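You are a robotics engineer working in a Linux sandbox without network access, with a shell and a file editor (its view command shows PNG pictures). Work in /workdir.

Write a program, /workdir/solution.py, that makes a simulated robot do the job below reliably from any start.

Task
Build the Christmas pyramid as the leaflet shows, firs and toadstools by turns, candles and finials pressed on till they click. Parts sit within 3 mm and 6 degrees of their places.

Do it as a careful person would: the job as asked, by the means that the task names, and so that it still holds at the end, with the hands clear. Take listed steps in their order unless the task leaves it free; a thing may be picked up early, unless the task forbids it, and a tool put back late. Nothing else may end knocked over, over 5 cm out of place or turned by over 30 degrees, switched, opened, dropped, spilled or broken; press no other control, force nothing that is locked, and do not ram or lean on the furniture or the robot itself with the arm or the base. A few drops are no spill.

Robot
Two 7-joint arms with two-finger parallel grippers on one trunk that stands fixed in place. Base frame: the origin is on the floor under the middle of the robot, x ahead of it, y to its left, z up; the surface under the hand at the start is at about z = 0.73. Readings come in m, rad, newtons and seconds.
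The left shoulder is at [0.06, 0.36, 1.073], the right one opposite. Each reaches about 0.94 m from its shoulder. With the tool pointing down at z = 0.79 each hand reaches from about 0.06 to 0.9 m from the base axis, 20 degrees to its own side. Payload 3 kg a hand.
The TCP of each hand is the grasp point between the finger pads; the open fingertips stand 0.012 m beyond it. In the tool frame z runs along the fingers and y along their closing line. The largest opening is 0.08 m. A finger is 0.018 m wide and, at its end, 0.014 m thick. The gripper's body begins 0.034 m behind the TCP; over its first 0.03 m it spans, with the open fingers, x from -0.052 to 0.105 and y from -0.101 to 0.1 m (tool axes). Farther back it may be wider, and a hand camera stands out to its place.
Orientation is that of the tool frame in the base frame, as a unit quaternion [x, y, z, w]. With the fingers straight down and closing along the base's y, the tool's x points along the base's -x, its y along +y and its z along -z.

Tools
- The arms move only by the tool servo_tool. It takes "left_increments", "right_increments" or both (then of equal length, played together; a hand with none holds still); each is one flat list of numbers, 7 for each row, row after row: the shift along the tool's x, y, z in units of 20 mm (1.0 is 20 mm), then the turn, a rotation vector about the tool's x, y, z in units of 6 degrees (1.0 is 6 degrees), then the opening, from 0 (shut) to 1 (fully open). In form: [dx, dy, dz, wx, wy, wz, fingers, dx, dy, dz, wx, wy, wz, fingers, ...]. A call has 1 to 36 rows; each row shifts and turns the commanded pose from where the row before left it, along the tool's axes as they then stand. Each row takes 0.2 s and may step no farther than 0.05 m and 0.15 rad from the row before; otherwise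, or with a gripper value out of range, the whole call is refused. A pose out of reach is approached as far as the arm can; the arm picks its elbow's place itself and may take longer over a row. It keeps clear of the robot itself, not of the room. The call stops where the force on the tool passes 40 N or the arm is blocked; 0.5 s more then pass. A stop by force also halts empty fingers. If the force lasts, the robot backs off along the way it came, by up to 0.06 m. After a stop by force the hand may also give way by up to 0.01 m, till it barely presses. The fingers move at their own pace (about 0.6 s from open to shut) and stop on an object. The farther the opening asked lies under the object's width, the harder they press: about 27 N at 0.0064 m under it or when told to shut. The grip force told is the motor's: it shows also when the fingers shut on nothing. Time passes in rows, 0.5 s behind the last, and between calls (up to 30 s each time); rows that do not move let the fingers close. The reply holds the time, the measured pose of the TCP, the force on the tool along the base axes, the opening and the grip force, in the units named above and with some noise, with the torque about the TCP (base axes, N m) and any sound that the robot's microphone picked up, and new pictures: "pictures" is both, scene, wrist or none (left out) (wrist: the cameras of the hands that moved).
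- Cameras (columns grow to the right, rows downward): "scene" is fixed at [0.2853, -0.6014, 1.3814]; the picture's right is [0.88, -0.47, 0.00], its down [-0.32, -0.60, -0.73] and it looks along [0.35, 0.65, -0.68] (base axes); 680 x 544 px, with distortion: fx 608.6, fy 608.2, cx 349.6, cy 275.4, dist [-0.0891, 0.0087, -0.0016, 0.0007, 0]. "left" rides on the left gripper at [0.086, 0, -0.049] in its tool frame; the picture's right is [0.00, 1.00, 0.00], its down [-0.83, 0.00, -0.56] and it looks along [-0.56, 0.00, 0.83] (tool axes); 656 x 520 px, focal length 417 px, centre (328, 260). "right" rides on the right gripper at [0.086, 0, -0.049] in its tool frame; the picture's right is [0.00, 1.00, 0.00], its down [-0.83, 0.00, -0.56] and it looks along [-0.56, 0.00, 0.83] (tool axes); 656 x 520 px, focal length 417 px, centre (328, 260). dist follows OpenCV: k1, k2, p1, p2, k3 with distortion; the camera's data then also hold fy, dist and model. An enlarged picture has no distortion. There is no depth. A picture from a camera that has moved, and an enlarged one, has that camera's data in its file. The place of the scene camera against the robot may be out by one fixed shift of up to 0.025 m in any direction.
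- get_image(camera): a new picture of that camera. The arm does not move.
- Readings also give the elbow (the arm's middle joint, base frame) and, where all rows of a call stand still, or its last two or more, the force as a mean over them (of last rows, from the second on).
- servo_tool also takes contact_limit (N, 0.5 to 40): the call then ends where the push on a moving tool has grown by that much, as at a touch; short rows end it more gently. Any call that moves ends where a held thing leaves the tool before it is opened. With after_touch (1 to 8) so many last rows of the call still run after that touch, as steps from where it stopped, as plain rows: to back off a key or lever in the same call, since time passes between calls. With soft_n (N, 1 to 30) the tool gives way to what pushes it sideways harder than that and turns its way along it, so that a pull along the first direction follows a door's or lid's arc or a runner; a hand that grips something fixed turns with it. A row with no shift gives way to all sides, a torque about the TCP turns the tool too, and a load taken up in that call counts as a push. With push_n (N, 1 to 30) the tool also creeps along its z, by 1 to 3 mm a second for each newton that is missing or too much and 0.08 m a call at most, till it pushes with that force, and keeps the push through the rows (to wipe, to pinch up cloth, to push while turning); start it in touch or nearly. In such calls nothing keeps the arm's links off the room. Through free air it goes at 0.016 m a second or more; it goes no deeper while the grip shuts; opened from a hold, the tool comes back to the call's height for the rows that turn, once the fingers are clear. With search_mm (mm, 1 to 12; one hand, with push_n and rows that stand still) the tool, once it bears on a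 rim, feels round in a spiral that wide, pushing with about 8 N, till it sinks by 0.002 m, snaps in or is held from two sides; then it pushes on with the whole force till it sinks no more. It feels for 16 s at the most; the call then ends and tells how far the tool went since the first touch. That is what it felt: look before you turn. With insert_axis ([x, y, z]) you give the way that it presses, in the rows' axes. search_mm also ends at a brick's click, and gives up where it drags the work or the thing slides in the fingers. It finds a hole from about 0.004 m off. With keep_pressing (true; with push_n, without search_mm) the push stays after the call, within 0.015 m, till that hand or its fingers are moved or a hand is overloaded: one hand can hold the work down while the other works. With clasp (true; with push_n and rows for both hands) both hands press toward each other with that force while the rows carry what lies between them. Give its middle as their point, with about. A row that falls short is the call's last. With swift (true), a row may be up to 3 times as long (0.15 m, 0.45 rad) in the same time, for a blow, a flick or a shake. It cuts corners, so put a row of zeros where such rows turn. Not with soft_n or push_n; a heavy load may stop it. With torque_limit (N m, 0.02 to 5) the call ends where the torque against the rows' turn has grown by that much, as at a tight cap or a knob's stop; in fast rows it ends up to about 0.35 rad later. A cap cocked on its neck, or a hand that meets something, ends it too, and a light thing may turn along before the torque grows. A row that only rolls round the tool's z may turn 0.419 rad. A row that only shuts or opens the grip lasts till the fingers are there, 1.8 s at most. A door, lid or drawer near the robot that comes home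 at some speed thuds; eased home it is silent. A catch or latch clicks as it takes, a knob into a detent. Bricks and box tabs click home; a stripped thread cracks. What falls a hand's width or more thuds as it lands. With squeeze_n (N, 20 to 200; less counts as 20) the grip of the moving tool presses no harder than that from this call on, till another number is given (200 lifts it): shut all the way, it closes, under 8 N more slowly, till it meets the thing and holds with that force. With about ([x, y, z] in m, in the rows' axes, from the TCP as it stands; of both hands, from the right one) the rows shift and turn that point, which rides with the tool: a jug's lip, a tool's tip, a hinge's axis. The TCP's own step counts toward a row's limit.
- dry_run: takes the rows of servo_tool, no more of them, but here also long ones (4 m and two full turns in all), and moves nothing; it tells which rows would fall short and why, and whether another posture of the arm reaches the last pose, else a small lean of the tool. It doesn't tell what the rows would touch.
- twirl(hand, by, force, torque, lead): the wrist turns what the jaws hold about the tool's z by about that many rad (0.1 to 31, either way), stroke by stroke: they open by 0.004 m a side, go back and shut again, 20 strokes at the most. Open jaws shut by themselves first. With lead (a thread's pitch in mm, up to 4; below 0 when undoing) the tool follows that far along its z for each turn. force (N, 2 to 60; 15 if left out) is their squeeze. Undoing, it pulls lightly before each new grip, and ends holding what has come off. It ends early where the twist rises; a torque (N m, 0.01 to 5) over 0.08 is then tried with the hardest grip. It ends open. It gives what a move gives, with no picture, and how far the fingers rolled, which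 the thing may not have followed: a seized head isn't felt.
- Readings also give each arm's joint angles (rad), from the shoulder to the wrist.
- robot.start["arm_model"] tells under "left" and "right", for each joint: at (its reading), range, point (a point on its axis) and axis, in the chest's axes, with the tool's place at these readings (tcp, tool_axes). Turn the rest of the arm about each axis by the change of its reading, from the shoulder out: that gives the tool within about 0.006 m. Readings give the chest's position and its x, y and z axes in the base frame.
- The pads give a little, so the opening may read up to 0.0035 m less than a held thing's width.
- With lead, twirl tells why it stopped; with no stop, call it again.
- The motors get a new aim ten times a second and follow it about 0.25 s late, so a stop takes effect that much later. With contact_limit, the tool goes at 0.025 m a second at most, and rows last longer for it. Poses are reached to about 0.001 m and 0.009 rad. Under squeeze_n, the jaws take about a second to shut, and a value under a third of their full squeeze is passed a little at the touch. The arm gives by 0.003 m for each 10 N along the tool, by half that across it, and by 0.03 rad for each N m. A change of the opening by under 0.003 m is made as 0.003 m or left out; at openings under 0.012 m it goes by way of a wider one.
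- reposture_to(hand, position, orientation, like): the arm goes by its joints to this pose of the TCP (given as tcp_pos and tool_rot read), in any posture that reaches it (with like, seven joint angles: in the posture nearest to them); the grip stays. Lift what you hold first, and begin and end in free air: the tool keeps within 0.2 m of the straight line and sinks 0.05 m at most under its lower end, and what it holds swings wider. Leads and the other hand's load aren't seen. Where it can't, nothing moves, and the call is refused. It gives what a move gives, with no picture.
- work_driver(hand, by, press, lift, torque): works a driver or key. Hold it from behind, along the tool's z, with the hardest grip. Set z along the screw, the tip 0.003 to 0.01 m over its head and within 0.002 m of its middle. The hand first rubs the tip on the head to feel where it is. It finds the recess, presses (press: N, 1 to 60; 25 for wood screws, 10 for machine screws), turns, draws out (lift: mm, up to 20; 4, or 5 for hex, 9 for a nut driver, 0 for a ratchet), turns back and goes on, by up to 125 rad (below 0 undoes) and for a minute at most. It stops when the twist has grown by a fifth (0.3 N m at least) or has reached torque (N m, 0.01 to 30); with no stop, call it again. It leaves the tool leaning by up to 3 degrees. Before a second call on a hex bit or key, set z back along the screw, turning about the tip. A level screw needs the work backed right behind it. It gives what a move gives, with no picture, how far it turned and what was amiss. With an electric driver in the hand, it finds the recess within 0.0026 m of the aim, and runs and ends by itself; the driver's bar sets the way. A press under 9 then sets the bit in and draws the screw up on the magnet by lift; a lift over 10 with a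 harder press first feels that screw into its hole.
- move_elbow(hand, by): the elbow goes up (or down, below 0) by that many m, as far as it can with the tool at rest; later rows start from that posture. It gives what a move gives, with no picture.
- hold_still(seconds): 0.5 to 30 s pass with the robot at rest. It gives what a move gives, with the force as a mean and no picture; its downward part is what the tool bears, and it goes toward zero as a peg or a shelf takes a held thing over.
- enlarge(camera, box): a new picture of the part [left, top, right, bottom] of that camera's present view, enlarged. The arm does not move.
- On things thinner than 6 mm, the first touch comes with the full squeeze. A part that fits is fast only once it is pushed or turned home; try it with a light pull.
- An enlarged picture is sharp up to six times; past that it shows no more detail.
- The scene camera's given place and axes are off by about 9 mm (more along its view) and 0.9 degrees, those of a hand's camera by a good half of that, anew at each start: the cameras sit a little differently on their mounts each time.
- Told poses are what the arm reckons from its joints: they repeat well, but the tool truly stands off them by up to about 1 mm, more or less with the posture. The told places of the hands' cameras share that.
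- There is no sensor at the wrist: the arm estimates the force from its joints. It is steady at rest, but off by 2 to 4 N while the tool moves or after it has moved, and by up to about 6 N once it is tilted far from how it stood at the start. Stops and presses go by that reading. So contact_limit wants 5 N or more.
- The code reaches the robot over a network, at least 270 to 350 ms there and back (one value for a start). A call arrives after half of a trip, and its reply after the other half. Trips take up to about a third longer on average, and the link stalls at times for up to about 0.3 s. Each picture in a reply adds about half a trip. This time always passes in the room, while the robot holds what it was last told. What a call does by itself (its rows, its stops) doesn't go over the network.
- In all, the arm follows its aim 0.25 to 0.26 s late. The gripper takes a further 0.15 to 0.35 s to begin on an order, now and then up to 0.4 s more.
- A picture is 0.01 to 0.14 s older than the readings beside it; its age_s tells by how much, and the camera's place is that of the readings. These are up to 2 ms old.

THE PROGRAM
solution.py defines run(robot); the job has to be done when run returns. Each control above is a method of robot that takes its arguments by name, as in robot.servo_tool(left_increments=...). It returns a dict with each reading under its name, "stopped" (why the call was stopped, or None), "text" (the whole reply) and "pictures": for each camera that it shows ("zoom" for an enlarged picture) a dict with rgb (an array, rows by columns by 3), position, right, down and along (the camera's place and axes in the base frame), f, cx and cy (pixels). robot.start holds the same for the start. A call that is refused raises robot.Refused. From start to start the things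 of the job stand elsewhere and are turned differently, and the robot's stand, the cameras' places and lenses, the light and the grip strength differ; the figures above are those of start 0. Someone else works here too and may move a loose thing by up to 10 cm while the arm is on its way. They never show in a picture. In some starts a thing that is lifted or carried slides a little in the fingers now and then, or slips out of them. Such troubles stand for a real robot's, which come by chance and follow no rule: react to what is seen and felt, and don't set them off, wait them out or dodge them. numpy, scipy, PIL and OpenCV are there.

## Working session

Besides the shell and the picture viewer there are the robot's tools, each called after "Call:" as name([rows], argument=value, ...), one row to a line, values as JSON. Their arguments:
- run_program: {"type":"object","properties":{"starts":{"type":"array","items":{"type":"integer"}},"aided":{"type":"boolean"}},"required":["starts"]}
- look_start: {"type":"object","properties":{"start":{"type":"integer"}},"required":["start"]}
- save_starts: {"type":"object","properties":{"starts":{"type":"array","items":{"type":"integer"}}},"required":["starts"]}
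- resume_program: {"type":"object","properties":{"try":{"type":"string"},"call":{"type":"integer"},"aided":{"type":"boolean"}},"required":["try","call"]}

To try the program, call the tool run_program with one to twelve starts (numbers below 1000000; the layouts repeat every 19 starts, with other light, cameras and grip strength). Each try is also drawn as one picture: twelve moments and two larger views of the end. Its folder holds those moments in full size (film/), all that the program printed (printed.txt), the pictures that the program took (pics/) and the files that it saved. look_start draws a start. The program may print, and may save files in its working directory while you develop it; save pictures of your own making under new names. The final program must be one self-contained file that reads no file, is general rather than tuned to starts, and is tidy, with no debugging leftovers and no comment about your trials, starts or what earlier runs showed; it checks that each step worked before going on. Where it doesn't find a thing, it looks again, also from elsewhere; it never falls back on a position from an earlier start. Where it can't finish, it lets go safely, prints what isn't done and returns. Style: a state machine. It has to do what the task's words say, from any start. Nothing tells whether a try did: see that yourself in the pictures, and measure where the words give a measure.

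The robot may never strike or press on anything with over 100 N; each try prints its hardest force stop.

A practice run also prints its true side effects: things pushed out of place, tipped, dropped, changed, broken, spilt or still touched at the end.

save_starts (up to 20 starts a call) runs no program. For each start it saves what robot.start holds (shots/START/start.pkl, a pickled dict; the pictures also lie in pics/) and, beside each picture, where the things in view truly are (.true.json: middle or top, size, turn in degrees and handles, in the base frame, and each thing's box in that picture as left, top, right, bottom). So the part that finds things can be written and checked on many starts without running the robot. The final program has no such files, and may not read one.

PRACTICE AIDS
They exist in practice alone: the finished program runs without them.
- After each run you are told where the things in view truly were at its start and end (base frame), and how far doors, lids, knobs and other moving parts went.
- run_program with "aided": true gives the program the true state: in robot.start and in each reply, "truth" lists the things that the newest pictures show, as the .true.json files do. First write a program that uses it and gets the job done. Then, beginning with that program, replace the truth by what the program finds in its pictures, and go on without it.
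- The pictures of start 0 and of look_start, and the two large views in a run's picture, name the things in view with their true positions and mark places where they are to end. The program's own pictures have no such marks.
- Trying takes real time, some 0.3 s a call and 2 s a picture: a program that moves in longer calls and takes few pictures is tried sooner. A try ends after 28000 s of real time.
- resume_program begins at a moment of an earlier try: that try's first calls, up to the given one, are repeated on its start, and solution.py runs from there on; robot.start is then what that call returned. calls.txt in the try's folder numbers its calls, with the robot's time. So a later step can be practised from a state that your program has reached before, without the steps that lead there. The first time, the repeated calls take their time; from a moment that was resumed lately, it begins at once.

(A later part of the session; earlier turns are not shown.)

View /workdir/view/a.png

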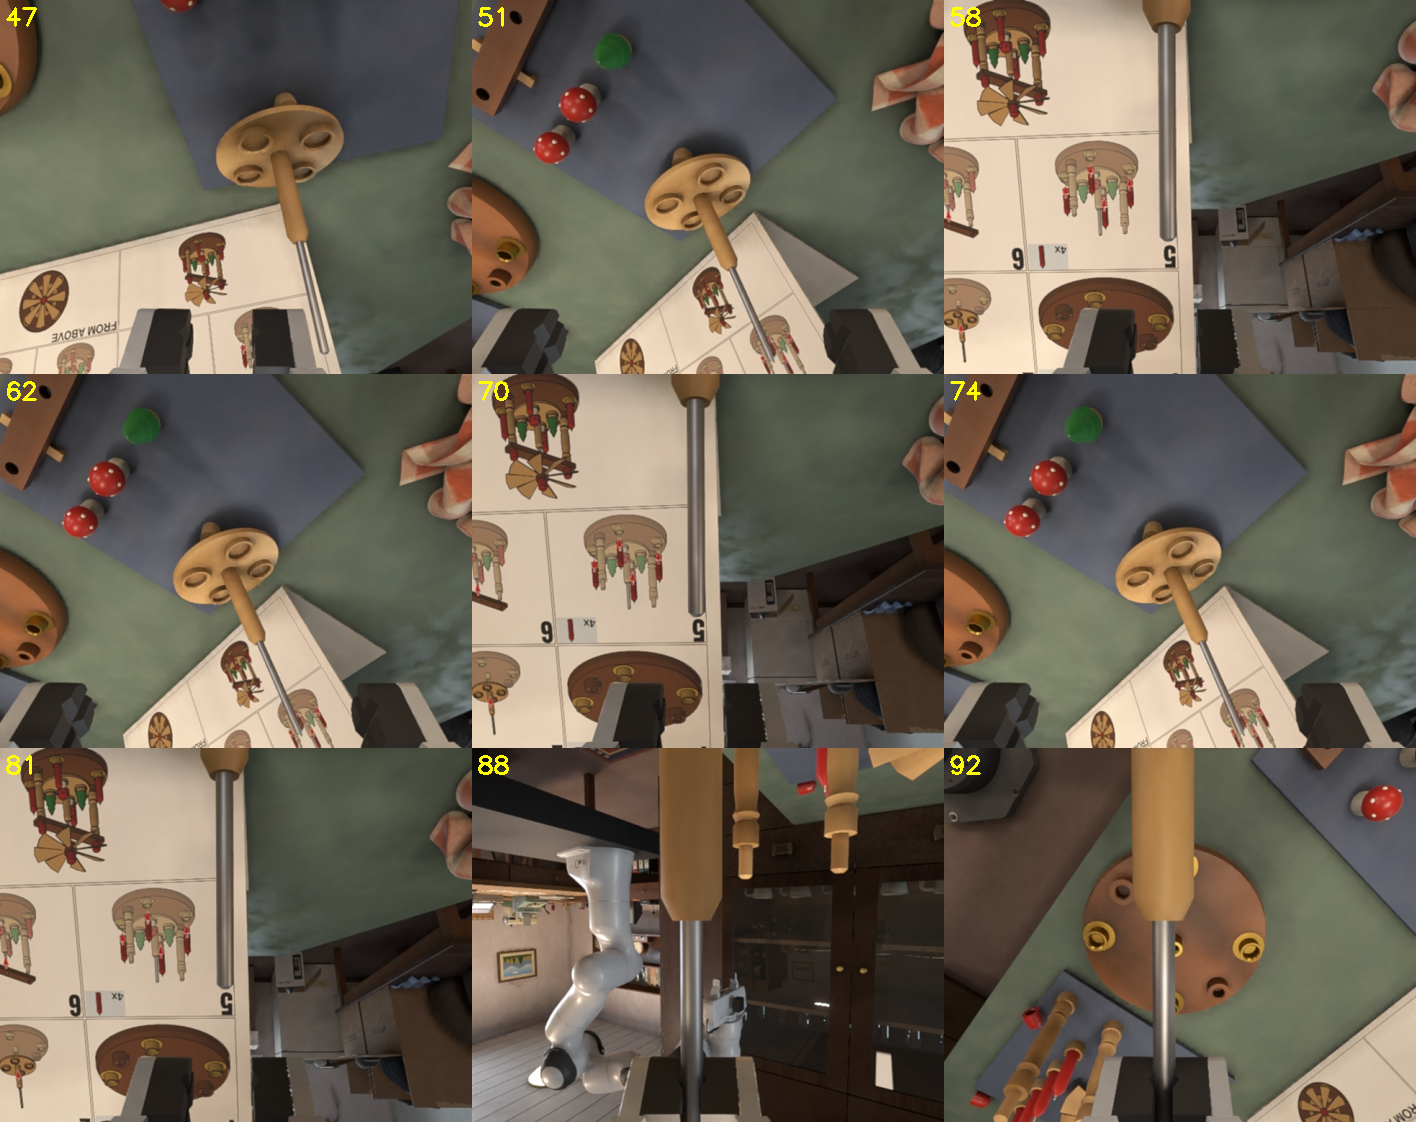

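```bash
cd /workdir && ls && wc -l src/* && ls runs | tail -20 && cat src/h_job.py
```

```text
dev
mk.py
pics
runs
shots
solution.py
src
start0
view
   270 src/a_geom.py
   139 src/b_parts.py
   334 src/c_fit.py
   565 src/d_find.py
   141 src/e_arm.py
   378 src/f_plan.py
    98 src/g_hand.py
   461 src/h_job.py
  2386 total
018_start48
018_start49
018_start52
018_start54
018_start55
018_start56
019_start57
019_start59
019_start63
019_start67
019_start72
019_start73
020_start100
020_start101
020_start102
020_start103
020_start104
020_start105
021_start101
021_start104


# ------------------------------------------------------------------ the job

STEPS = (FOOT, TURNTABLE, *[FIR, TOADSTOOL] * 2, *[PILLAR] * 2, *[CANDLE] * 4, BEAM, *[FINIAL] * 2, VANE)
# The views of a hand's tour: shifts from the middle of the work, bearing (both toward the hand's side), tilt, distance.
TOUR = ((0, 0, -45, 0, 0.34), (0, 0.04, 20, -15, 0.34), (-0.03, 0.24, 35, -5, 0.38), (-0.04, 0.38, 5, -20, 0.40),
        (-0.03, 0.28, -30, -10, 0.38))
TALLEST, MOST_EFFORTS = 0.19, 50
TOUCH, NUDGE, PRESS = 8, 15, 32


class Job:
    """The state machine. Each state does one step, checks it, and returns the next state."""

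    def __init__(self, robot):
        self.robot, self.hands = robot, [Hand(robot, name) for name in HANDS]
        self.scene = self.planner = self.middle = self.carry = None
        self.hand, self.way, self.doubt = self.hands[0], None, None
        self.efforts = self.searches = self.tries = 0

    def run(self):
        state = self.orient
        while state:
            try:
                state = state()
            except (Trouble, self.robot.Refused) as trouble:
                print(f"{state.__name__}: {trouble}")
                self.efforts += 1
                state = None if state in (self.give_up, self.finish) else self.recover
            if self.efforts >= MOST_EFFORTS:
                self.efforts, state = 0, state and self.give_up
        built = self.scene.built if self.scene else ()
        undone = collections.Counter(STEPS) - collections.Counter(thing.kind for thing in built if thing.fast)
        print("Not done: " + ", ".join(f"{n} {kind.name}" for kind, n in undone.items()) if undone else "The pyramid is built.")

    # -------------------------------------------------------------- getting about

    def travel(self, hand, joints):
        barred = []
        while len(barred) < 6:
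            route = self.planner.route(hand, joints, barred)
            if route is None:
                break
            try:
                for posture in route:
                    hand.swing(posture)
                    self.watch(hand)
                return
            except self.robot.Refused:
                barred.append(posture)
        raise Trouble(f"the {hand.name} arm finds no free route")

    @staticmethod
    def watch(hand):
        """Checks that a move through free air ran its course, and that the load is still held."""
        if hand.load and not hand.holding:
            raise Trouble(f"the {hand.load.kind.name} has left the fingers")
        if hand.stopped:
            raise Trouble(f"the {hand.name} arm was stopped: {hand.stopped}")

    def park(self, hand, aside=0.5):
        at = pose((0.36, aside * hand.side, 1.1), tool_frame(0, 0))
        if norm(hand.tool[:3, 3] - at[:3, 3]) > 0.03:
            self.travel(hand, hand.chain.solve(at)[0][0])

    def use(self, hand):
        """Makes that hand the working one and takes the other out of its way."""
        self.hand = hand
        self.park(self.hands[hand is self.hands[0]])

    def tour(self, hand, middle, stops, turned=0):
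        self.use(hand)
        if hand.jaws < 0.07 and not hand.load:
            hand.set_jaws(0.08)
        views = []
        for dx, dy, bearing, tilt, distance in stops:
            joints = self.planner.viewpoint(hand, middle + (dx, dy * hand.side, 0), (bearing + turned) * hand.side * DEG,
                                            tilt * DEG, distance)
            if joints is not None and self.planner.route(hand, joints) is not None:
                self.travel(hand, joints)
                views.append(hand.glance())
        return views

    # -------------------------------------------------------------- states: finding the parts

    def orient(self):
        """Finds the table, and roughly the middle of the work, in the pictures of the start."""
        views = [hand.view or hand.glance() for hand in self.hands]
        for view in views:
            seat_by_fingers([view])
        self.scene = Scene(Ground(views))
        self.scene.ground.ceiling[:] = TABLE_TOP + TALLEST
        self.planner = Planner(self.scene, self.hands)
        search = Search(FOOT, views, [])
        spots = self.scene.ground.spots(search.pitch)
        guesses = search.guesses(spots, FOOT.rests)
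        self.middle = search.sharpen(guesses[0])[:3, 3] if len(guesses) else spots.mean(0)
        return self.survey

    def calibrate(self, hand):
        """Finds the foot with this hand's camera, and on it how the camera sits; gives the views taken."""
        for aside in (0, 0.06, -0.2, 0.25):
            views = self.tour(hand, self.middle + (0, aside, 0), TOUR[:2])
            if len(views) == 2:
                seat_by_fingers(views)
                search = Search(FOOT, views, [])
                foot = search.best(self.scene.ground.spots(search.pitch, self.middle + (0, aside, 0), 0.2), FOOT.rests, 0.4)
                mount, quality = seat_by_foot(views, foot) if foot else (None, 0)
                if quality > 0.65:
                    hand.mount, hand.cast, self.middle = mount, np.mean([view.cast for view in views], 0), foot.pose[:3, 3]
                    return views
        raise Trouble(f"the {hand.name} camera does not find the foot")

    def survey(self):
        """Looks over the table with both hands, makes the two arms agree on where the foot is, and finds the parts."""
        tours = [(hand, self.calibrate(hand), self.middle, self.tour(hand, self.middle, TOUR[2:])) for hand in self.hands[::-1]]
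        views = []
        for hand, first, middle, rest in tours:
            step = (tours[0][2] + tours[1][2]) / 2 - middle
            hand.bias, hand.view = hand.bias + step * (norm(step) < 4 * MM), None
            views += [hand.develop(view.picture, view.opening) for view in first + rest]
        self.scene.ground = Ground(views)
        self.scene.take_stock(views)
        self.scene.ground.add_rails(views, self.scene.things)
        return self.choose

    def review(self):
        """Looks from three sides at a spot where things were not as expected."""
        hand, point, self.doubt = self.hand, np.append(self.doubt[:2], TABLE_TOP + 0.02), None
        if not hand.load and point[1] * hand.side < -0.1:
            hand = self.hands[hand is self.hands[0]]
        views = self.tour(hand, point, [(0, 0, bearing, -10, 0.32) for bearing in (-50, 0, 40)])
        self.scene.take_stock(views, hand.load)
        return self.choose

    def search(self):
        """Looks for missing parts all over the table, each time from other sides."""
        self.searches += 1
        if self.searches > 3:
            print("Not found: " + ", ".join(kind.name for kind in self.scene.missing()))
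            return self.give_up
        views = [view for hand in sorted(self.hands, key=lambda item: item is not self.hand)
                 for view in self.tour(hand, self.middle, TOUR, (12, -25, 30)[self.searches - 1])]
        self.scene.take_stock(views)
        if self.scene.missing():
            self.scene.take_stock(views, leaning=True)
        return self.choose

    # -------------------------------------------------------------- states: moving a part

    def choose(self):
        """Plans the next step of the leaflet."""
        scene, held, self.way, self.carry, self.tries = self.scene, self.hand.load, None, None, 0
        self.efforts += 1
        done = collections.Counter(thing.kind for thing in scene.built)
        kind = held.kind if held else next((kind for k, kind in enumerate(STEPS) if STEPS[:k + 1].count(kind) > done[kind]), None)
        unpressed = [thing for thing in scene.built if not thing.fast]
        if self.doubt is not None:
            return self.review
        if unpressed and not held:
            self.carry = self.planner.tamping(unpressed[0])
            if self.carry:
                return self.approach
        if not held and scene.missing() and (self.searches < 1 or kind and not scene.loose(kind)):
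            return self.search
        if kind is None:
            return self.inspect
        if not held and scene.seated(kind):
            scene.build_in(*scene.seated(kind))
            return self.choose
        if kind is FOOT:
            self.carry = self.planner.foot_move()
        else:
            early = not held and not scene.placed(PILLAR)
            self.carry = early and self.planner.rescue() or self.planner.next_move(kind)
        if kind is FOOT and not self.carry and not held:
            scene.build_in(scene.loose(FOOT)[0], None)
            return self.choose
        if not self.carry:
            self.doubt = scene.loose(kind)[0].heart
            raise Trouble(f"no way is free to move the {kind.name}")
        return self.convey if held else self.approach

    def approach(self):
        """Goes over the part and checks that it lies as it was seen."""
        thing, way = self.carry.thing, self.carry.pick
        self.use(way.hand)
        self.travel(way.hand, way.joints)
        way.hand.set_jaws(way.opening, picture=True)
        before = thing.pose
        if thing in self.scene.built:
            self.sight()
        elif not self.scene.close_look(thing, way.hand.view):
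            self.scene.ghosts.append(thing.heart)
            self.lose(thing, f"the {thing.kind.name} is not where it was")
        motion = matched(before, thing.pose, thing.kind.turned) @ inverse(before)
        distance, angle = apart(way.tool, motion @ way.tool)
        if distance > 5 * MM or angle > 8 * DEG:
            self.doubt, self.carry = thing.heart if distance > 15 * MM else None, None
            raise Trouble(f"the {thing.kind.name} lies {distance / MM:.0f} mm and {angle / DEG:.0f} degrees off")
        way.tool = pose((motion @ way.tool)[:3, 3], way.tool[:3, :3]) if thing.upright and thing.kind.turned else motion @ way.tool
        if hand_gap(way.tool[None], way.opening, self.scene.balls(thing)) < -1 * MM:
            raise Trouble(f"there is no room for the fingers beside the {thing.kind.name}")
        self.way = way
        return self.lower if way.opening else self.tamp

    def lose(self, thing, reason):
        self.scene.forget(thing)
        self.doubt, self.searches = thing.heart, 0
        raise Trouble(reason)

    def sight(self):
        if not self.scene.sight(self.hand.look()):
            self.doubt = self.scene.built[0].heart
            raise Trouble("the pyramid does not show as expected")

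    def lower(self):
        """Goes down till the part is between the fingers."""
        hand, thing, way = self.hand, self.carry.thing, self.way
        hand.glide((shifted(way.tool, UP * way.rise * 0.8), 5 * MM), (shifted(way.tool, UP * 6 * MM), 5 * MM),
                   (way.tool, 3 * MM), contact_limit=TOUCH)
        if hand.tool[2, 3] - way.tool[2, 3] > 3 * MM:
            tips = [(x, side * (way.opening / 2 / MM + 14), 12, 0) for x in (-7, 7) for side in (-1, 1)]
            thing.bumps.append(carried(hand.tool, np.array(tips) * MM))
            raise Trouble(f"the fingers met something {(hand.tool[2, 3] - way.tool[2, 3]) / MM:.0f} mm over the grasp")
        return self.grip if self.carry.shove is None else self.shove

    def shove(self):
        """Pushes the part aside between the open fingers, and looks where it has come to lie."""
        hand, thing, step = self.hand, self.carry.thing, self.carry.shove
        slack = (self.way.opening - self.way.grasp.width) / 2
        hand.glide((shifted(hand.aim, step + unit(step) * slack), 2.5 * MM), contact_limit=TOUCH)
        self.rise(picture=True)
        thing.pose = shifted(thing.pose, step)
        thing.failures[hand, self.carry.pick.grasp] += 1
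        if not self.scene.close_look(thing, hand.view):
            self.lose(thing, f"the {thing.kind.name} does not show where it was pushed")
        return self.choose

    def grip(self):
        """Shuts the fingers on the part."""
        hand, thing, way = self.hand, self.carry.thing, self.way
        hand.set_jaws(0)
        if not -5 * MM < hand.opening - way.grasp.width < 2.5 * MM:
            raise Trouble(f"the fingers shut to {hand.opening / MM:.0f} mm on the {thing.kind.name}")
        if self.carry.twist:
            return self.twist
        taken = inverse(hand.tool) @ way.tool @ inverse(way.grasp.tool)
        taken = shifted(taken, (0, -(inverse(hand.tool) @ way.tool)[1, 3], 0))
        hand.load, hand.width, hand.trust, hand.clicked = thing, way.grasp.width, 3 * way.grasp.firm, False
        thing.shape, thing.bumps = thing.kind.shape, []
        hand.grasp = matched(inverse(hand.tool) @ thing.pose, taken, thing.kind.turned)
        return self.lift

    def twist(self):
        """Turns the turntable so that a free seat comes within reach."""
        hand, turntable = self.hand, self.carry.thing
        hand.glide(*[(tool, 0.02) for tool in twist_path(hand.aim, turntable, self.carry.twist)])
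        self.watch(hand)
        self.scene.twist(self.carry.twist)
        hand.set_jaws(self.way.opening)
        self.rise(picture=True)
        self.sight()
        return self.choose

    def rise(self, picture=False):
        """Goes straight up to where the hand hovers over its present work."""
        hand, way = self.hand, self.way
        top = shifted(hand.aim, UP * max(0, way.tool[2, 3] + way.rise - hand.aim[2, 3]))
        hand.glide((blend(hand.aim, top, 0.3), 5 * MM), (top, 12 * MM), picture=picture)
        self.way = None
        self.watch(hand)

    def lift(self):
        self.rise()
        return self.convey

    def convey(self):
        """Carries the part to over its goal."""
        self.travel(self.hand, self.carry.place.joints)
        self.way = self.carry.place
        return self.aim

    def observe(self):
        """Measures in one picture how the part sits in the fingers, and where the pyramid stands."""
        hand, thing = self.hand, self.hand.load
        view = hand.look()
        self.watch(hand)
        thing.pose = view.tool @ hand.grasp
        if refit_held(thing, view, self.scene.others(thing)) > (0.45 if thing.kind in (FOOT, VANE) else 0.6):
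            hand.grasp = inverse(view.tool) @ thing.pose
        elif self.carry.goal.slot:
            hand.trust = 0
            raise Trouble(f"the {thing.kind.name} does not show in the fingers as expected")
        if self.carry.goal.slot:
            self.sight()

    def wanted(self, height):
        """The tool's pose that holds the part at that height over its goal."""
        hand, goal = self.hand, self.carry.goal
        at = goal.slot.pose if goal.slot else goal.pose
        if goal.slot and hand.load.kind is BEAM:
            at = self.scene.beam_target(over_rod=height > 45 * MM)
        return matched(hand.tool @ hand.grasp, shifted(at, UP * height), hand.load.kind.turned) @ inverse(hand.grasp)

    def aim(self):
        """Brings the part to just over its place, correcting by what the camera shows."""
        hand, kind, slot = self.hand, self.hand.load.kind, self.carry.goal.slot
        self.observe()
        lowest = self.wanted(0)
        if (self.planner.hand_room(lowest[None], hand.opening + 4 * MM, self.scene.balls(hand.load)) < -3 * MM
                or not hand.chain.solve(lowest, hand.joints)[1]):
            raise Trouble(f"as the {kind.name} sits in the fingers, the hand cannot bring it home")
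        for height in ([kind.plug + 4 * MM] + [28 * MM] * (kind is BEAM)) if slot else ():
            for _ in range(4):
                wanted = self.wanted(height)
                over = shifted(wanted, UP * max(0, hand.aim[2, 3] - wanted[2, 3]) * 0.6)
                hand.glide((over, 5 * MM), (wanted, 5 * MM), picture=True, contact_limit=TOUCH)
                self.watch(hand)
                self.observe()
                now, goal = hand.tool @ hand.grasp, self.wanted(height) @ hand.grasp
                if norm((now - goal)[:3, 3] * (1, 1, 0.4)) < 2 * MM and apart(now, goal)[1] < 2 * DEG:
                    break
            else:
                raise Trouble(f"the {kind.name} does not come to rest over its place")
        return self.insert

    def height(self):
        """How far the held part is over its goal."""
        return self.hand.tool[2, 3] - self.wanted(0)[2, 3]

    def stuck(self):
        return self.carry.goal.slot and self.hand.holding and not self.hand.clicked and self.height() > 3 * MM

    def insert(self):
        """Lowers the part till it sits. Caught on a rim, it is pushed a little harder, or else feels for the hole."""
        hand, kind, slot = self.hand, self.hand.load.kind, self.carry.goal.slot
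        hand.clicked = False
        above = self.wanted(min(self.height(), kind.plug + 3 * MM if slot else 0.03))
        hand.glide((above, 5 * MM), (self.wanted(5 * MM), 3 * MM), (self.wanted(-1.5 * MM if slot else -0.5 * MM), 1.7 * MM),
                   contact_limit=TOUCH)
        if self.stuck():
            hand.glide((self.wanted(-2 * MM), 2 * MM), contact_limit=NUDGE)
        if self.stuck() and self.tries:
            hand.feel(10)
        if not self.stuck() or kind.clicks and self.height() < kind.plug / 2:
            return self.press if slot and kind.clicks else self.release
        self.tries += 1
        if self.tries > 2:
            raise Trouble(f"the {kind.name} stops {self.height() / MM:.0f} mm short of its place")
        hand.glide((self.wanted(kind.plug + 6 * MM), 4 * MM))
        return self.aim

    def press(self):
        """Presses the part home till it clicks, or else slides in the fingers."""
        hand = self.hand
        for depth in (9 * MM, 13 * MM):
            if hand.holding and not hand.clicked:
                hand.glide((shifted(hand.tool, -UP * (depth + max(0, self.height()))), 1.5 * MM),
                           contact_limit=float(np.clip(PRESS - hand.force[2], TOUCH, PRESS)))
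            if self.height() < -2.5 * MM:
                break
        return self.release

    def tamp(self):
        """Presses on the top of a part that gave no click while it was held."""
        hand, thing, tool = self.hand, self.carry.thing, self.way.tool
        hand.clicked = False
        hand.glide((shifted(tool, UP * 25 * MM), 10 * MM), (shifted(tool, UP * 6 * MM), 4 * MM),
                   (shifted(tool, -UP * 16 * MM), 1.5 * MM), contact_limit=PRESS)
        thing.fast = hand.clicked or bool(hand.stopped) and abs(hand.tool[2, 3] - tool[2, 3]) < 5 * MM
        self.rise(picture=True)
        if not thing.fast:
            self.doubt = thing.heart
            raise Trouble(f"the {thing.kind.name} was not felt under the fingertips")
        return self.choose

    def release(self):
        """Eases off, lets go and draws back."""
        hand, thing = self.hand, self.hand.load
        if hand.force[2] > 6:
            hand.glide((shifted(hand.aim, UP * hand.force[2] * 0.2 * MM), 2 * MM))
        thing.pose, hand.load = self.wanted(0) @ hand.grasp, None
        hand.set_jaws(self.way.opening)
        self.rise(picture=True)
        return self.check

    def check(self):
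        """Checks in a picture that the part sits in its place."""
        scene, thing, slot, view = self.scene, self.carry.thing, self.carry.goal.slot, self.hand.look()
        if slot:
            self.sight()
        thing.pose = matched(thing.pose, slot.pose if slot else self.carry.goal.rest, thing.kind.turned)
        leans = pose(thing.pose[:3, 3]) @ nudged(np.mgrid[:1, :1, 0:15:2, -15:16:5, -15:16:5, :1]) @ pose(rot=thing.pose[:3, :3])
        quality = refit(thing, view, scene.others(thing), leans,
                        Play(thing.pose, (0.7, 0.7, 1.5) if slot else (2, 2, 0.7), (1.5, 1.5, 4)))
        distance, angle = apart(thing.pose, matched(thing.pose, slot.pose, thing.kind.turned)) if slot else (0, 0)
        clicked = slot and thing.kind.clicks and self.hand.clicked
        if not clicked:
            if quality < (0.4 if slot or thing.kind is FOOT else 0.55):
                self.lose(thing, f"the {thing.kind.name} does not show where it was put")
            if distance > (5 if thing.kind.clicks else 2.5) * MM or angle > 5 * DEG:
                self.doubt = thing.heart
                raise Trouble(f"the {thing.kind.name} is not home: {distance / MM:.1f} mm and {angle / DEG:.1f} degrees off")
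        if not slot:
            scene.settle(thing)
        if slot or thing.kind is FOOT:
            scene.build_in(thing, slot)
            thing.fast, self.efforts = thing.fast or clicked, 0
            print(f"The {thing.kind.name} is in place.")
        return self.choose

    # -------------------------------------------------------------- states: trouble and the end

    def recover(self):
        """Draws the hand back after a step that went wrong, so that the job can be planned anew."""
        hand = self.hand
        if not self.scene or not self.scene.things:
            return self.survey if self.planner else self.orient
        if self.carry:
            self.carry.thing.failures[hand, self.carry.pick.grasp] += 0.5
            hand.trust -= 1
        if hand.load and not hand.holding:
            self.scene.forget(hand.load)
            self.doubt, self.searches, hand.load = hand.tool[:3, 3], 0, None
        if self.way:
            if not hand.load and hand.jaws < self.way.opening:
                hand.set_jaws(self.way.opening)
            self.rise()
        return self.choose

    def inspect(self):
        """Looks the whole pyramid over once more."""
        views = self.tour(self.hand, self.scene.built[0].pose[:3, 3] + UP * 0.08, [(0, 0, bearing, 10, 0.34) for bearing in (-45, 15)])
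        self.scene.take_stock(views)
        return self.finish if len(self.scene.built) == len(STEPS) else self.choose

    def give_up(self):
        """Sets down what is held on a free spot, as gently as can be."""
        hand, thing = self.hand, self.hand.load
        if thing:
            carry = self.planner.relay(thing, {(other, thing): self.planner.picks(other, thing) for other in self.hands}, [])
            if carry and self.planner.route(hand, carry.place.joints) is not None:
                self.travel(hand, carry.place.joints)
            start = hand.aim
            hand.glide((shifted(start, UP * (TABLE_TOP - start[2, 3])), 4 * MM), contact_limit=6)
            hand.load = None
            hand.set_jaws(hand.opening + 2 * LETTING_GO)
            hand.glide((start, 10 * MM))
        return self.finish

    def finish(self):
        """Draws both hands back from the table."""
        for hand in sorted(self.hands, key=lambda item: item is not self.hand) if self.planner else ():
            self.park(hand, 0.25)
        return None


def run(robot):
    Job(robot).run()
```

```bash
cd /workdir && cat src/f_plan.py
```

```text
# ------------------------------------------------------------------ planning

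FINGER_ROOM, LETTING_GO, TRAVEL_GAP = 6 * MM, 4 * MM, 16 * MM
BEAM_ROLL = 30 * DEG  # a beam that leans on something is taken by two opposite edges


class Grasp:
    """The tool's pose in a part's frame, and the part's width between the pads. Only firm ones serve for building."""

    def __init__(self, tool, width, cost=0.0, firm=True):
        self.tool, self.width, self.cost, self.firm = tool, width, cost, firm


@functools.lru_cache(maxsize=None)
def grasps(kind):
    """All the ways to hold a kind, but for the turn about its axis."""
    found = []

    def add(point, rot, *details):
        found.append(Grasp(pose(np.multiply(point, MM) - rot[:, 2] * 3 * MM, rot), *details))

    leans = [(0, False)] + list(itertools.product(np.arange(15, 140, 15) * DEG, (False, True)))
    for (rank, (height, width)), (lean, camera_up) in itertools.product(enumerate(kind.grips), leans):
        rot, cost, height = tool_frame(0, lean, camera_up), 0.4 * rank + 0.5 * lean ** 2, height / MM
        if kind is FOOT:
            for k in range(12 * (lean < 40 * DEG)):
                add(UP * (height + 4 * math.sin(lean)), tool_frame(k * 15 * DEG, lean, camera_up), width, cost)
        elif kind is BEAM:
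            for along in (-60, -45, -30, 0, 30) * int(lean < 50 * DEG):
                over = UP * (5 + 4 * math.sin(lean))
                add(over + (along, 0, height), rot, width, cost)
                for rolled in (turn((-BEAM_ROLL, 0, 0)), turn((BEAM_ROLL, 0, 0))):
                    add(rolled @ over + (along, 0, height), rolled @ rot, width + 2.3 * MM, cost + 2, False)
        else:
            add((0, 0, height), rot, width, cost)
            for out in (3, 5.5) * int(lean > 20 * DEG and kind is not VANE):
                add((-out, 0, height), rot, width, cost + 0.1 * out)
    if kind is FINIAL:
        for out in (0, 3, 5.5):
            add((-out, 0, 11.5), np.array([[0, 0, 1.0], [1, 0, 0], [0, 1, 0]]), 23 * MM, 2, False)
    return [grasp for grasp in found if hand_gap(grasp.tool[None], grasp.width + 2 * FINGER_ROOM, kind.balls) > -0.5 * MM]


@functools.lru_cache(maxsize=None)
def cages(kind):
    """The ways to reach over a lying part with the open fingers, their tips just under its top."""
    width = kind.grips[-1][1]
    rots = [tool_frame(0, lean * DEG, camera_up) for lean in (75, 90, 105) for camera_up in (False, True)]
    return [Grasp(pose(kind.middle - rot[:, 2] * (width / 2 - depth * MM + 12 * MM), rot), width, (8 - depth) / 3)
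            for rot in rots for depth in (8, 6.5, 5, 3.5)]


class Way:
    """How a hand holds a part at one place: the tool's pose, and its posture when it hovers over that by rise."""

    def __init__(self, hand, grasp, tool, room, rise, joints, cost):
        self.hand, self.grasp, self.tool, self.rise, self.joints, self.cost = hand, grasp, tool, rise, joints, cost
        self.opening = grasp.width + 2 * room


class Goal:
    """A pose to bring a part to: a slot of the pyramid, or else a free spot, on which it comes to lie at rest."""

    def __init__(self, at, slot=None, cost=0.0, rest=None):
        self.pose, self.slot, self.cost, self.rest = at, slot, cost, at if rest is None else rest


class Carry:
    """A thing, how it is picked up, and how it is set down at a goal.

    With twist the turntable is turned by that angle instead, and with shove the thing is pushed by that step.
    """

    def __init__(self, thing, pick, goal, place, later=0.0, twist=0.0, shove=None):
        self.thing, self.pick, self.goal, self.place, self.twist, self.shove = thing, pick, goal, place, twist, shove
        self.cost = pick.cost + place.cost + goal.cost + later + thing.failures[pick.hand, pick.grasp]


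def cheapest(options):
    return min(filter(None, options), key=lambda option: option.cost, default=None)


class Planner:
    """Works out how the hands can take things and get about in the scene."""

    def __init__(self, scene, hands):
        self.scene, self.hands = scene, hands

    def hand_room(self, tools, opening, balls):
        """The least gap between the hand at each pose and the ground or the balls."""
        return np.minimum(self.scene.ground.gap(carried(tools, hand_corners(opening))), hand_gap(tools, opening, balls))

    def room(self, sets, balls):
        return np.minimum(self.scene.ground.gap(sets), ball_gap(sets, balls))

    def ways(self, hand, thing, at, room, before):
        """The best way for each grasp of the thing at that pose, with that room beside each pad.

        before gives the grasps to try, each with the posture from which the arm comes.
        """
        kind, balls, chain, choice = thing.kind, self.scene.balls(thing), hand.chain, list(before)
        if norm(at[:3, 3] - chain.points[0]) > 1.03 or not choice:
            return {}
        spins = np.array([0, math.pi])
        if kind.turned:
            tilt = angle_between(UP, at[:3, 2])
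            at = pose(at[:3, 3], turn(UP * math.atan2(at[1, 2], at[0, 2])) @ turn((0, tilt, 0)))
            spins = np.arange(0, 360, 15 if tilt < 0.5 else 5) * DEG
        which = np.repeat(np.arange(len(choice)), len(spins))
        widths, costs = np.array([(grasp.width, grasp.cost) for grasp in choice])[which].T
        tools = at @ spun(np.resize(spins, len(which)), np.array([grasp.tool for grasp in choice])[which])
        keep = np.flatnonzero((tools[:, 2, 2] < 0.05) & (np.abs(tools[:, 2, 1]) < (0.8 if kind is BEAM else 0.4)))
        own = carried(at, kind.balls)
        rises = np.maximum(np.max(own[:, 2] + own[:, 3]) + 35 * MM - tools[:, 2, 3], max(kind.plug + 25 * MM, 50 * MM))
        gaps = np.full(len(tools), 0.1)
        for share in (0, 0.25, 0.5, 0.75, 1):
            for width in np.unique(widths[keep]):
                same = keep[widths[keep] == width]
                raised = shifted(tools[same], np.outer(rises[same] * share, UP))
                gaps[same] = np.minimum(gaps[same], self.hand_room(raised, width + 2 * room, balls) - 4 * MM * share)
            keep = keep[gaps[keep] > 0]
        if not len(keep):
            return {}
        low, reached = chain.solve(tools[keep])
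        keep, low = keep[reached], low[reached]
        if not len(keep):
            return {}
        high, reached = chain.solve(shifted(tools[keep], np.outer(rises[keep], UP)), low)
        reached &= np.minimum(self.room(chain.links(low), balls), self.room(chain.links(high), balls)) > 5 * MM
        total = (costs[keep] / 2 + np.maximum(chain.strain(low)[0], chain.strain(high)[0])
                 + 2 * np.maximum(1 - gaps[keep] / (7 * MM), 0) ** 2 + 3 * tools[keep, 2, 1] ** 2
                 + 0.06 * norm(high - np.array(list(before.values()))[which[keep]]))
        for width in np.unique(widths[keep]):
            tight = self.scene.ground.gap(carried(tools[keep], hand_corners(width + 2 * room + 5 * MM))) < -1 * MM
            bumped = sum(hand_gap(tools[keep], width + 2 * room, bump) < 0 for bump in thing.bumps)
            total += (widths[keep] == width) * (1.5 * tight + 2 * bumped)
        return {choice[which[k]]: Way(hand, choice[which[k]], tools[k], room, rises[k], high[i], total[i])
                for i in np.argsort(-total) for k in [keep[i]] if reached[i]}

    def picks(self, hand, thing, at=None, choice=None):
        """The ways to pick the thing up, with less room beside the pads where there is no other. Held, it has one."""
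        if hand.load is thing and at is None:
            grasp = Grasp(inverse(hand.grasp), hand.opening, firm=hand.trust > 0)
            return {grasp: Way(hand, grasp, hand.tool, 0, 0, hand.joints, 0)}
        if at is None and any(other.load for other in self.hands):
            return {}
        at, before = thing.pose if at is None else at, dict.fromkeys(choice or grasps(thing.kind), hand.joints)
        ways = {}
        for penalty, room in enumerate((FINGER_ROOM, FINGER_ROOM / 2, FINGER_ROOM / 4)):
            if all(way.cost > penalty + 0.5 or not grasp.firm for grasp, way in ways.items()):
                for grasp, way in self.ways(hand, thing, at, room, before).items():
                    way.cost += penalty
                    ways[grasp] = cheapest([way, ways.get(grasp)])
        return ways

    def places(self, hand, thing, goal, picks):
        loose = [other.balls for other in self.scene.others(thing) if not other.slot and other.kind is not FOOT]
        if any(ball_gap(carried(goal.pose, thing.kind.balls)[None], balls) < -3 * MM for balls in loose):
            return {}
        before = {grasp: way.joints for grasp, way in picks.items() if grasp.firm or not goal.slot}
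        return self.ways(hand, thing, goal.pose, LETTING_GO, before)

    def direct(self, picks, goals):
        """The best way to take one of the things to one of the goals in one grasp."""
        return cheapest(Carry(thing, ways[grasp], goal, place) for (hand, thing), ways in picks.items() for goal in goals
                        for grasp, place in self.places(hand, thing, goal, ways).items())

    def relay(self, thing, picks, goals):
        """The best way to set the thing down on a free spot from which one more grasp takes it to a goal."""
        kind, found, ends = thing.kind, [], {hand: {} for hand in self.hands}
        for hand, goal in itertools.product(self.hands, goals):
            firm = {grasp: hand.joints for grasp in grasps(kind) if grasp.firm}
            for grasp, way in self.ways(hand, thing, goal.pose, LETTING_GO, firm).items():
                ends[hand][grasp] = cheapest([way, ends[hand].get(grasp)])
        rests, headings = [resting(kind, 0)] * (kind in (FIR, TOADSTOOL, CANDLE, FINIAL, VANE)), np.arange(8) * 45 * DEG
        if kind is not VANE:
            rests += list(spun(headings, resting(kind, kind.rests[-1 if kind is TURNTABLE else 1][0])))
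        if kind is BEAM:
            rests += list(spun(headings, resting(kind, 0, roll=BEAM_ROLL)))
        for spot, rest in itertools.product(self.free_spots(thing), rests):
            rolls = kind in (CANDLE, PILLAR, FINIAL, BEAM) and rest[2, 2] < 0.9
            at = shifted(rest, spot)
            goal = Goal(at, None, norm(spot - thing.heart) + 2 * rolls, levelled(at, spot[2]) if kind is BEAM else at)
            firsts = [(picks[hand, thing][grasp], way) for hand in self.hands
                      for grasp, way in self.places(hand, thing, goal, picks[hand, thing]).items()]
            seconds = [way.cost + ends[hand][grasp].cost for hand in self.hands if firsts and ends[hand]
                       for grasp, way in self.ways(hand, thing, goal.rest, FINGER_ROOM,
                                                   dict.fromkeys(ends[hand], hand.joints)).items()]
            found += [Carry(thing, pick, goal, place, min(seconds, default=20) - 1) for pick, place in firsts]
        return cheapest(found)

    def shoving(self, thing, goals):
        """The best way to push a lying thing clear of what it lies beside, between the open fingers; or None."""
        ground, balls, found = self.scene.ground, self.scene.balls(thing), []
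        if thing.upright or not thing.kind.turned:
            return None
        ways = [way for hand in self.hands for room in (LETTING_GO, LETTING_GO / 2) for way in
                self.ways(hand, thing, thing.pose, room, dict.fromkeys(cages(thing.kind), hand.joints)).values()
                if abs(way.tool[2, 1]) < 0.1]
        for way in ways:
            way.cost += 3 * (1 + way.tool[2, 2]) + 0.4 * (way.opening < way.grasp.width + 1.5 * LETTING_GO)
            way.cost += thing.kind in (FIR, TOADSTOOL)
        for step in np.outer((-22, -12, 12, 22), unit(np.cross(UP, thing.pose[:3, 2]))) * MM:
            at, track = shifted(thing.pose, step), thing.heart + np.outer((0, 1, 1.6), step)
            inland = ground.read(ground.inland, track)
            if (np.ptp(ground.read(ground.points[..., 2], track)) > 0 or inland[-1] < min(20 * MM, inland[0])
                    or ball_gap(carried(at, thing.kind.balls)[None], balls) < 0):
                continue
            picks = {(hand, thing): self.picks(hand, thing, at) for hand in self.hands}
            after, strokes = self.direct(picks, goals), np.outer((0.3, 0.6, 1, 1.3), step)
            found += [Carry(thing, way, Goal(at), way, after.cost if after else 8, shove=step) for way in ways
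                      if any(picks.values())
                      and self.hand_room(shifted(np.tile(way.tool, (4, 1, 1)), strokes), way.opening, balls).min() > 0]
        return cheapest(found)

    def twisting(self, angle):
        """How to turn the turntable by its rod, or None."""
        turntable, found = self.scene.placed(TURNTABLE)[0], []
        for hand in self.hands:
            for way in self.picks(hand, turntable, choice=grasps(TURNTABLE)[:1] + grasps(TURNTABLE)[1:3]).values():
                for twist in (angle, angle - math.copysign(2 * math.pi, angle)):
                    joints, balls = way.joints, self.scene.balls(turntable)
                    for tool in twist_path(way.tool, turntable, twist):
                        joints, reached = hand.chain.solve(tool, joints)
                        if not reached or self.hand_room(tool[None], way.opening, balls) < 3 * MM:
                            break
                    else:
                        found.append(Carry(turntable, way, Goal(None, cost=0.1 * abs(twist)), way, twist=twist))
        return cheapest(found)

    def tamping(self, thing):
        """How to press on the top of a built part with shut fingers, or None."""
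        top, taps = UP * thing.shape.corners[:, 2].max(), []
        for lean, camera_up in itertools.product((0, 15, 75, 90), (False, True)):
            rot = tool_frame(0, lean * DEG, camera_up)
            touching = (0, 0, 12) if lean < 45 else (-8.75 if camera_up else 8.75, 0, 3)
            taps.append(Grasp(pose(top - rot @ touching * MM, rot), 0, 1.5 * (lean % 90 > 0)))
        return cheapest(Carry(thing, way, Goal(thing.pose, thing.slot), way) for hand in self.hands
                        for way in self.ways(hand, thing, thing.pose, 0, dict.fromkeys(taps, hand.joints)).values())

    def next_move(self, kind):
        """The carry that best brings a part of that kind on toward its place, or None."""
        def goals():
            return [Goal(slot.pose, slot) for slot in self.scene.slots(kind)]

        picks = {(hand, thing): self.picks(hand, thing) for hand in self.hands for thing in self.scene.loose(kind)}
        best, ends = self.direct(picks, goals()), goals()
        if kind in (FIR, TOADSTOOL) and (not best or best.cost > 2):
            for angle in np.array([1, -1, 2, -2, 3, -3, 4]) * 45 * DEG:
                self.scene.twist(angle)
                after, ends = self.direct(picks, goals()), ends + goals()
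                self.scene.twist(-angle)
                if after and (not best or after.cost + (0.2 if best.twist else 1) < best.cost):
                    twist = self.twisting(angle)
                    if twist:
                        best, twist.cost = twist, after.cost
        if (not best or best.cost > 4) and not any(hand.load for hand in self.hands):
            best = cheapest([best] + [self.shoving(thing, ends) for thing in self.scene.loose(kind)])
        if not best or best.cost > 4.5 or best.shove is not None:
            movable = [thing for thing in self.scene.loose(kind) if any(picks[hand, thing] for hand in self.hands)]
            best = cheapest([best] + [self.relay(thing, picks, ends) for thing in movable[:2]])
        return best

    def rescue(self):
        """How to set a part that may roll off its board down on a safe spot, or None."""
        goals = [Goal(shifted(slot.pose, UP * (SHOULDER + BEAM_HEIGHT) * MM)) for slot in self.scene.slots(PILLAR)]
        return cheapest(self.relay(thing, {(hand, thing): self.picks(hand, thing) for hand in self.hands}, goals)
                        for thing in self.scene.brinking() if sum(thing.failures.values()) < 1.5)

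    def foot_move(self):
        """How to bring the foot to a clear spot of the bare table in easy reach of both arms; None if it may stay."""
        ground, foot = self.scene.ground, self.scene.loose(FOOT)[0]
        spots = ground.spots(10 * MM, foot.pose[:3, 3], 0.2)
        spots = spots[(ground.flat(spots) > 0.104) & (ground.read(ground.inland, spots) > 0.112) & (spots[:, 2] == TABLE_TOP)]
        room = self.elbow_room(spots, foot) - 0.096
        spots, room = spots[room > 8 * MM], room[room > 8 * MM]
        left, right = (norm(spots[:, :2] - hand.chain.points[0, :2]) for hand in self.hands)
        spot = spots[np.argmin(0.4 * left + 0.6 * right + 1.5 * np.maximum(0.04 - room, 0))] if len(spots) else foot.pose[:3, 3]
        goal = Goal(pose(spot) @ spin(-10 * DEG))
        distance, angle = apart(foot.pose, matched(foot.pose, goal.pose, False))
        if distance > 15 * MM or angle > 20 * DEG or any(hand.load for hand in self.hands):
            return self.direct({(hand, foot): self.picks(hand, foot) for hand in self.hands}, [goal])
        return None

    def elbow_room(self, spots, thing):
        """How far the spots are from all other things, seen from above."""
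        balls = self.scene.balls(thing)
        return np.array([np.min(norm(balls[:, :2] - spot[:2]) - balls[:, 3], initial=1) for spot in spots])

    def free_spots(self, thing, count=4):
        """Level spots, apart from each other, with room for the thing and a hand."""
        ground, size, chosen = self.scene.ground, thing.kind.size, []
        spots = ground.spots(15 * MM)
        spots = spots[(ground.flat(spots) > size + 12 * MM) & (ground.read(ground.inland, spots) > size + 35 * MM)
                      & (spots[:, 0] < 0.9)]
        room = self.elbow_room(spots, thing) - size
        worth = (np.minimum(room, 0.08) + 0.6 * np.minimum(ground.read(ground.inland, spots), 0.1)
                 - 0.25 * norm(spots[:, :2] - (0.3, thing.heart[1] / 2)))
        for k in np.argsort(-worth):
            if room[k] > 20 * MM and len(chosen) < count and all(norm(spots[k] - spot) > 0.11 for spot in chosen):
                chosen.append(spots[k])
        return chosen

    def viewpoint(self, hand, point, bearing, tilt, distance):
        """A clear posture from which the camera looks at the point, as near as can be to the given view; or None."""
        changes = sorted(itertools.product((0, 1, -1, 2, -2), (0, 1, 2, 3, 4.5), (0, 1, 2, 3)), key=lambda c: sum(map(abs, c)))
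        rots = [tool_frame(bearing + a * 15 * DEG, tilt + b * 10 * DEG) for a, b, _ in changes]
        joints, reached = hand.chain.solve([pose(point - rot @ (LENS[:3, 2] * (distance + 0.04 * c) + LENS[:3, 3]), rot)
                                            for rot, (_, _, c) in zip(rots, changes)])
        reached &= self.clearances(hand, joints, self.obstacles(hand))[1] > 25 * MM
        return joints[np.argmax(reached)] if reached.any() else None

    def obstacles(self, hand):
        return np.vstack([self.scene.balls(hand.load)] + [other.balls() for other in self.hands if other is not hand])

    def clearances(self, hand, joints, balls):
        """For rows of joint angles: the tool's poses, and the least gap of the arm, the hand and its load."""
        tools = hand.chain.forward(joints)[0]
        gaps = np.minimum(self.hand_room(tools, hand.opening, balls), self.room(hand.chain.links(joints), balls))
        if hand.load:
            gaps = np.minimum(gaps, self.room(carried(tools @ hand.grasp, hand.load.kind.balls), balls))
        return tools, gaps

    def passable(self, hand, a, b, balls, ends, end_gaps, widening):
        """Whether the arm can go straight from posture to posture. Near the route's ends, smaller gaps will do."""
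        count = 3 + int(np.abs(b - a) @ (0.7, 0.7, 0.4, 0.5, 0.3, 0.3, 0.13) / 0.02)
        shares = np.linspace(0, 1, count)[:, None]
        points = hand.chain.forward(a + (b - a) * shares)[0][:, :3, 3]
        line = points[0] + (points[-1] - points[0]) * shares
        if points[:, 2].min() < line[:, 2].min() - 0.035 or norm(points - line).max() > 0.15:
            return False
        for part in np.array_split(np.arange(count), 1 + count // 10):
            gaps = self.clearances(hand, a + (b - a) * shares[part], balls)[1]
            eased = end_gaps - 2 * MM + widening * norm(points[part, None] - ends)
            if np.any(gaps < np.minimum(TRAVEL_GAP, eased.min(1))):
                return False
        return True

    def route(self, hand, goal, barred=(), widening=0.12):
        """The postures through which the arm gets to the goal posture, or None. None of barred may be the first."""
        balls, nodes = self.obstacles(hand), np.array([hand.joints, goal])
        tools, end_gaps = self.clearances(hand, nodes, balls)
        end_gaps[1] = max(end_gaps[1], 2 * MM)
        seeds = [hand.joints + (goal - hand.joints) * share for share in (0, 1, 0.25, 0.5, 0.75)]
        middles = hand.chain.forward(seeds)[0]
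        middles[2:, :3, 3] = [blend(*tools, share)[:3, 3] for share in (0.25, 0.5, 0.75)]
        lifts = [(0, 0, 0.04), (0, 0, 0.09), (0, 0, 0.15), (-0.03, 0, 0.22), (-0.12, 0, 0.12), (-0.12, 0, 0.28)]
        backs = [shifted(middles[:2] @ pose(-UP * back), UP * lift) for back, lift in ((0.04, 0.02), (0.08, 0.08))]
        nodes = np.vstack([nodes, hand.chain.solve(np.vstack([shifted(middles, lift) for lift in lifts] + backs),
                                                   seeds * len(lifts) + seeds[:2] * len(backs))[0]])
        points = hand.chain.forward(nodes)[0][:, :3, 3]
        costs = 0.5 + np.abs(nodes[:, None] - nodes).max(2) + 2 * norm(points[:, None] - points)
        costs[:, 2:][:, self.clearances(hand, nodes[2:], balls)[1] < min(TRAVEL_GAP, end_gaps.min() - 2 * MM)] = np.inf
        costs[0, [k for k, node in enumerate(nodes) if any(np.allclose(node, bar) for bar in barred)]] = np.inf
        open_edges = set()
        for _ in range(150):
            lengths, before = dijkstra(costs, indices=0, return_predecessors=True)
            if np.isinf(lengths[1]):
                break
            path = [1]
            while path[0]:
                path.insert(0, before[path[0]])
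            for edge in zip(path, path[1:]):
                if edge not in open_edges and not self.passable(hand, *nodes[list(edge)], balls, points[:2], end_gaps, widening):
                    costs[edge] = np.inf
                    break
                open_edges.add(edge)
            else:
                return nodes[path[1:]]
        return self.route(hand, goal, barred, 0.02) if widening > 0.02 else None


def twist_path(tool, turntable, angle):
    """The tool's poses as it turns the turntable."""
    axis = pose(turntable.pose[:3, 3])
    return axis @ spun(np.linspace(0, angle, 2 + int(abs(angle) / 0.3))[1:], inverse(axis) @ tool)
```

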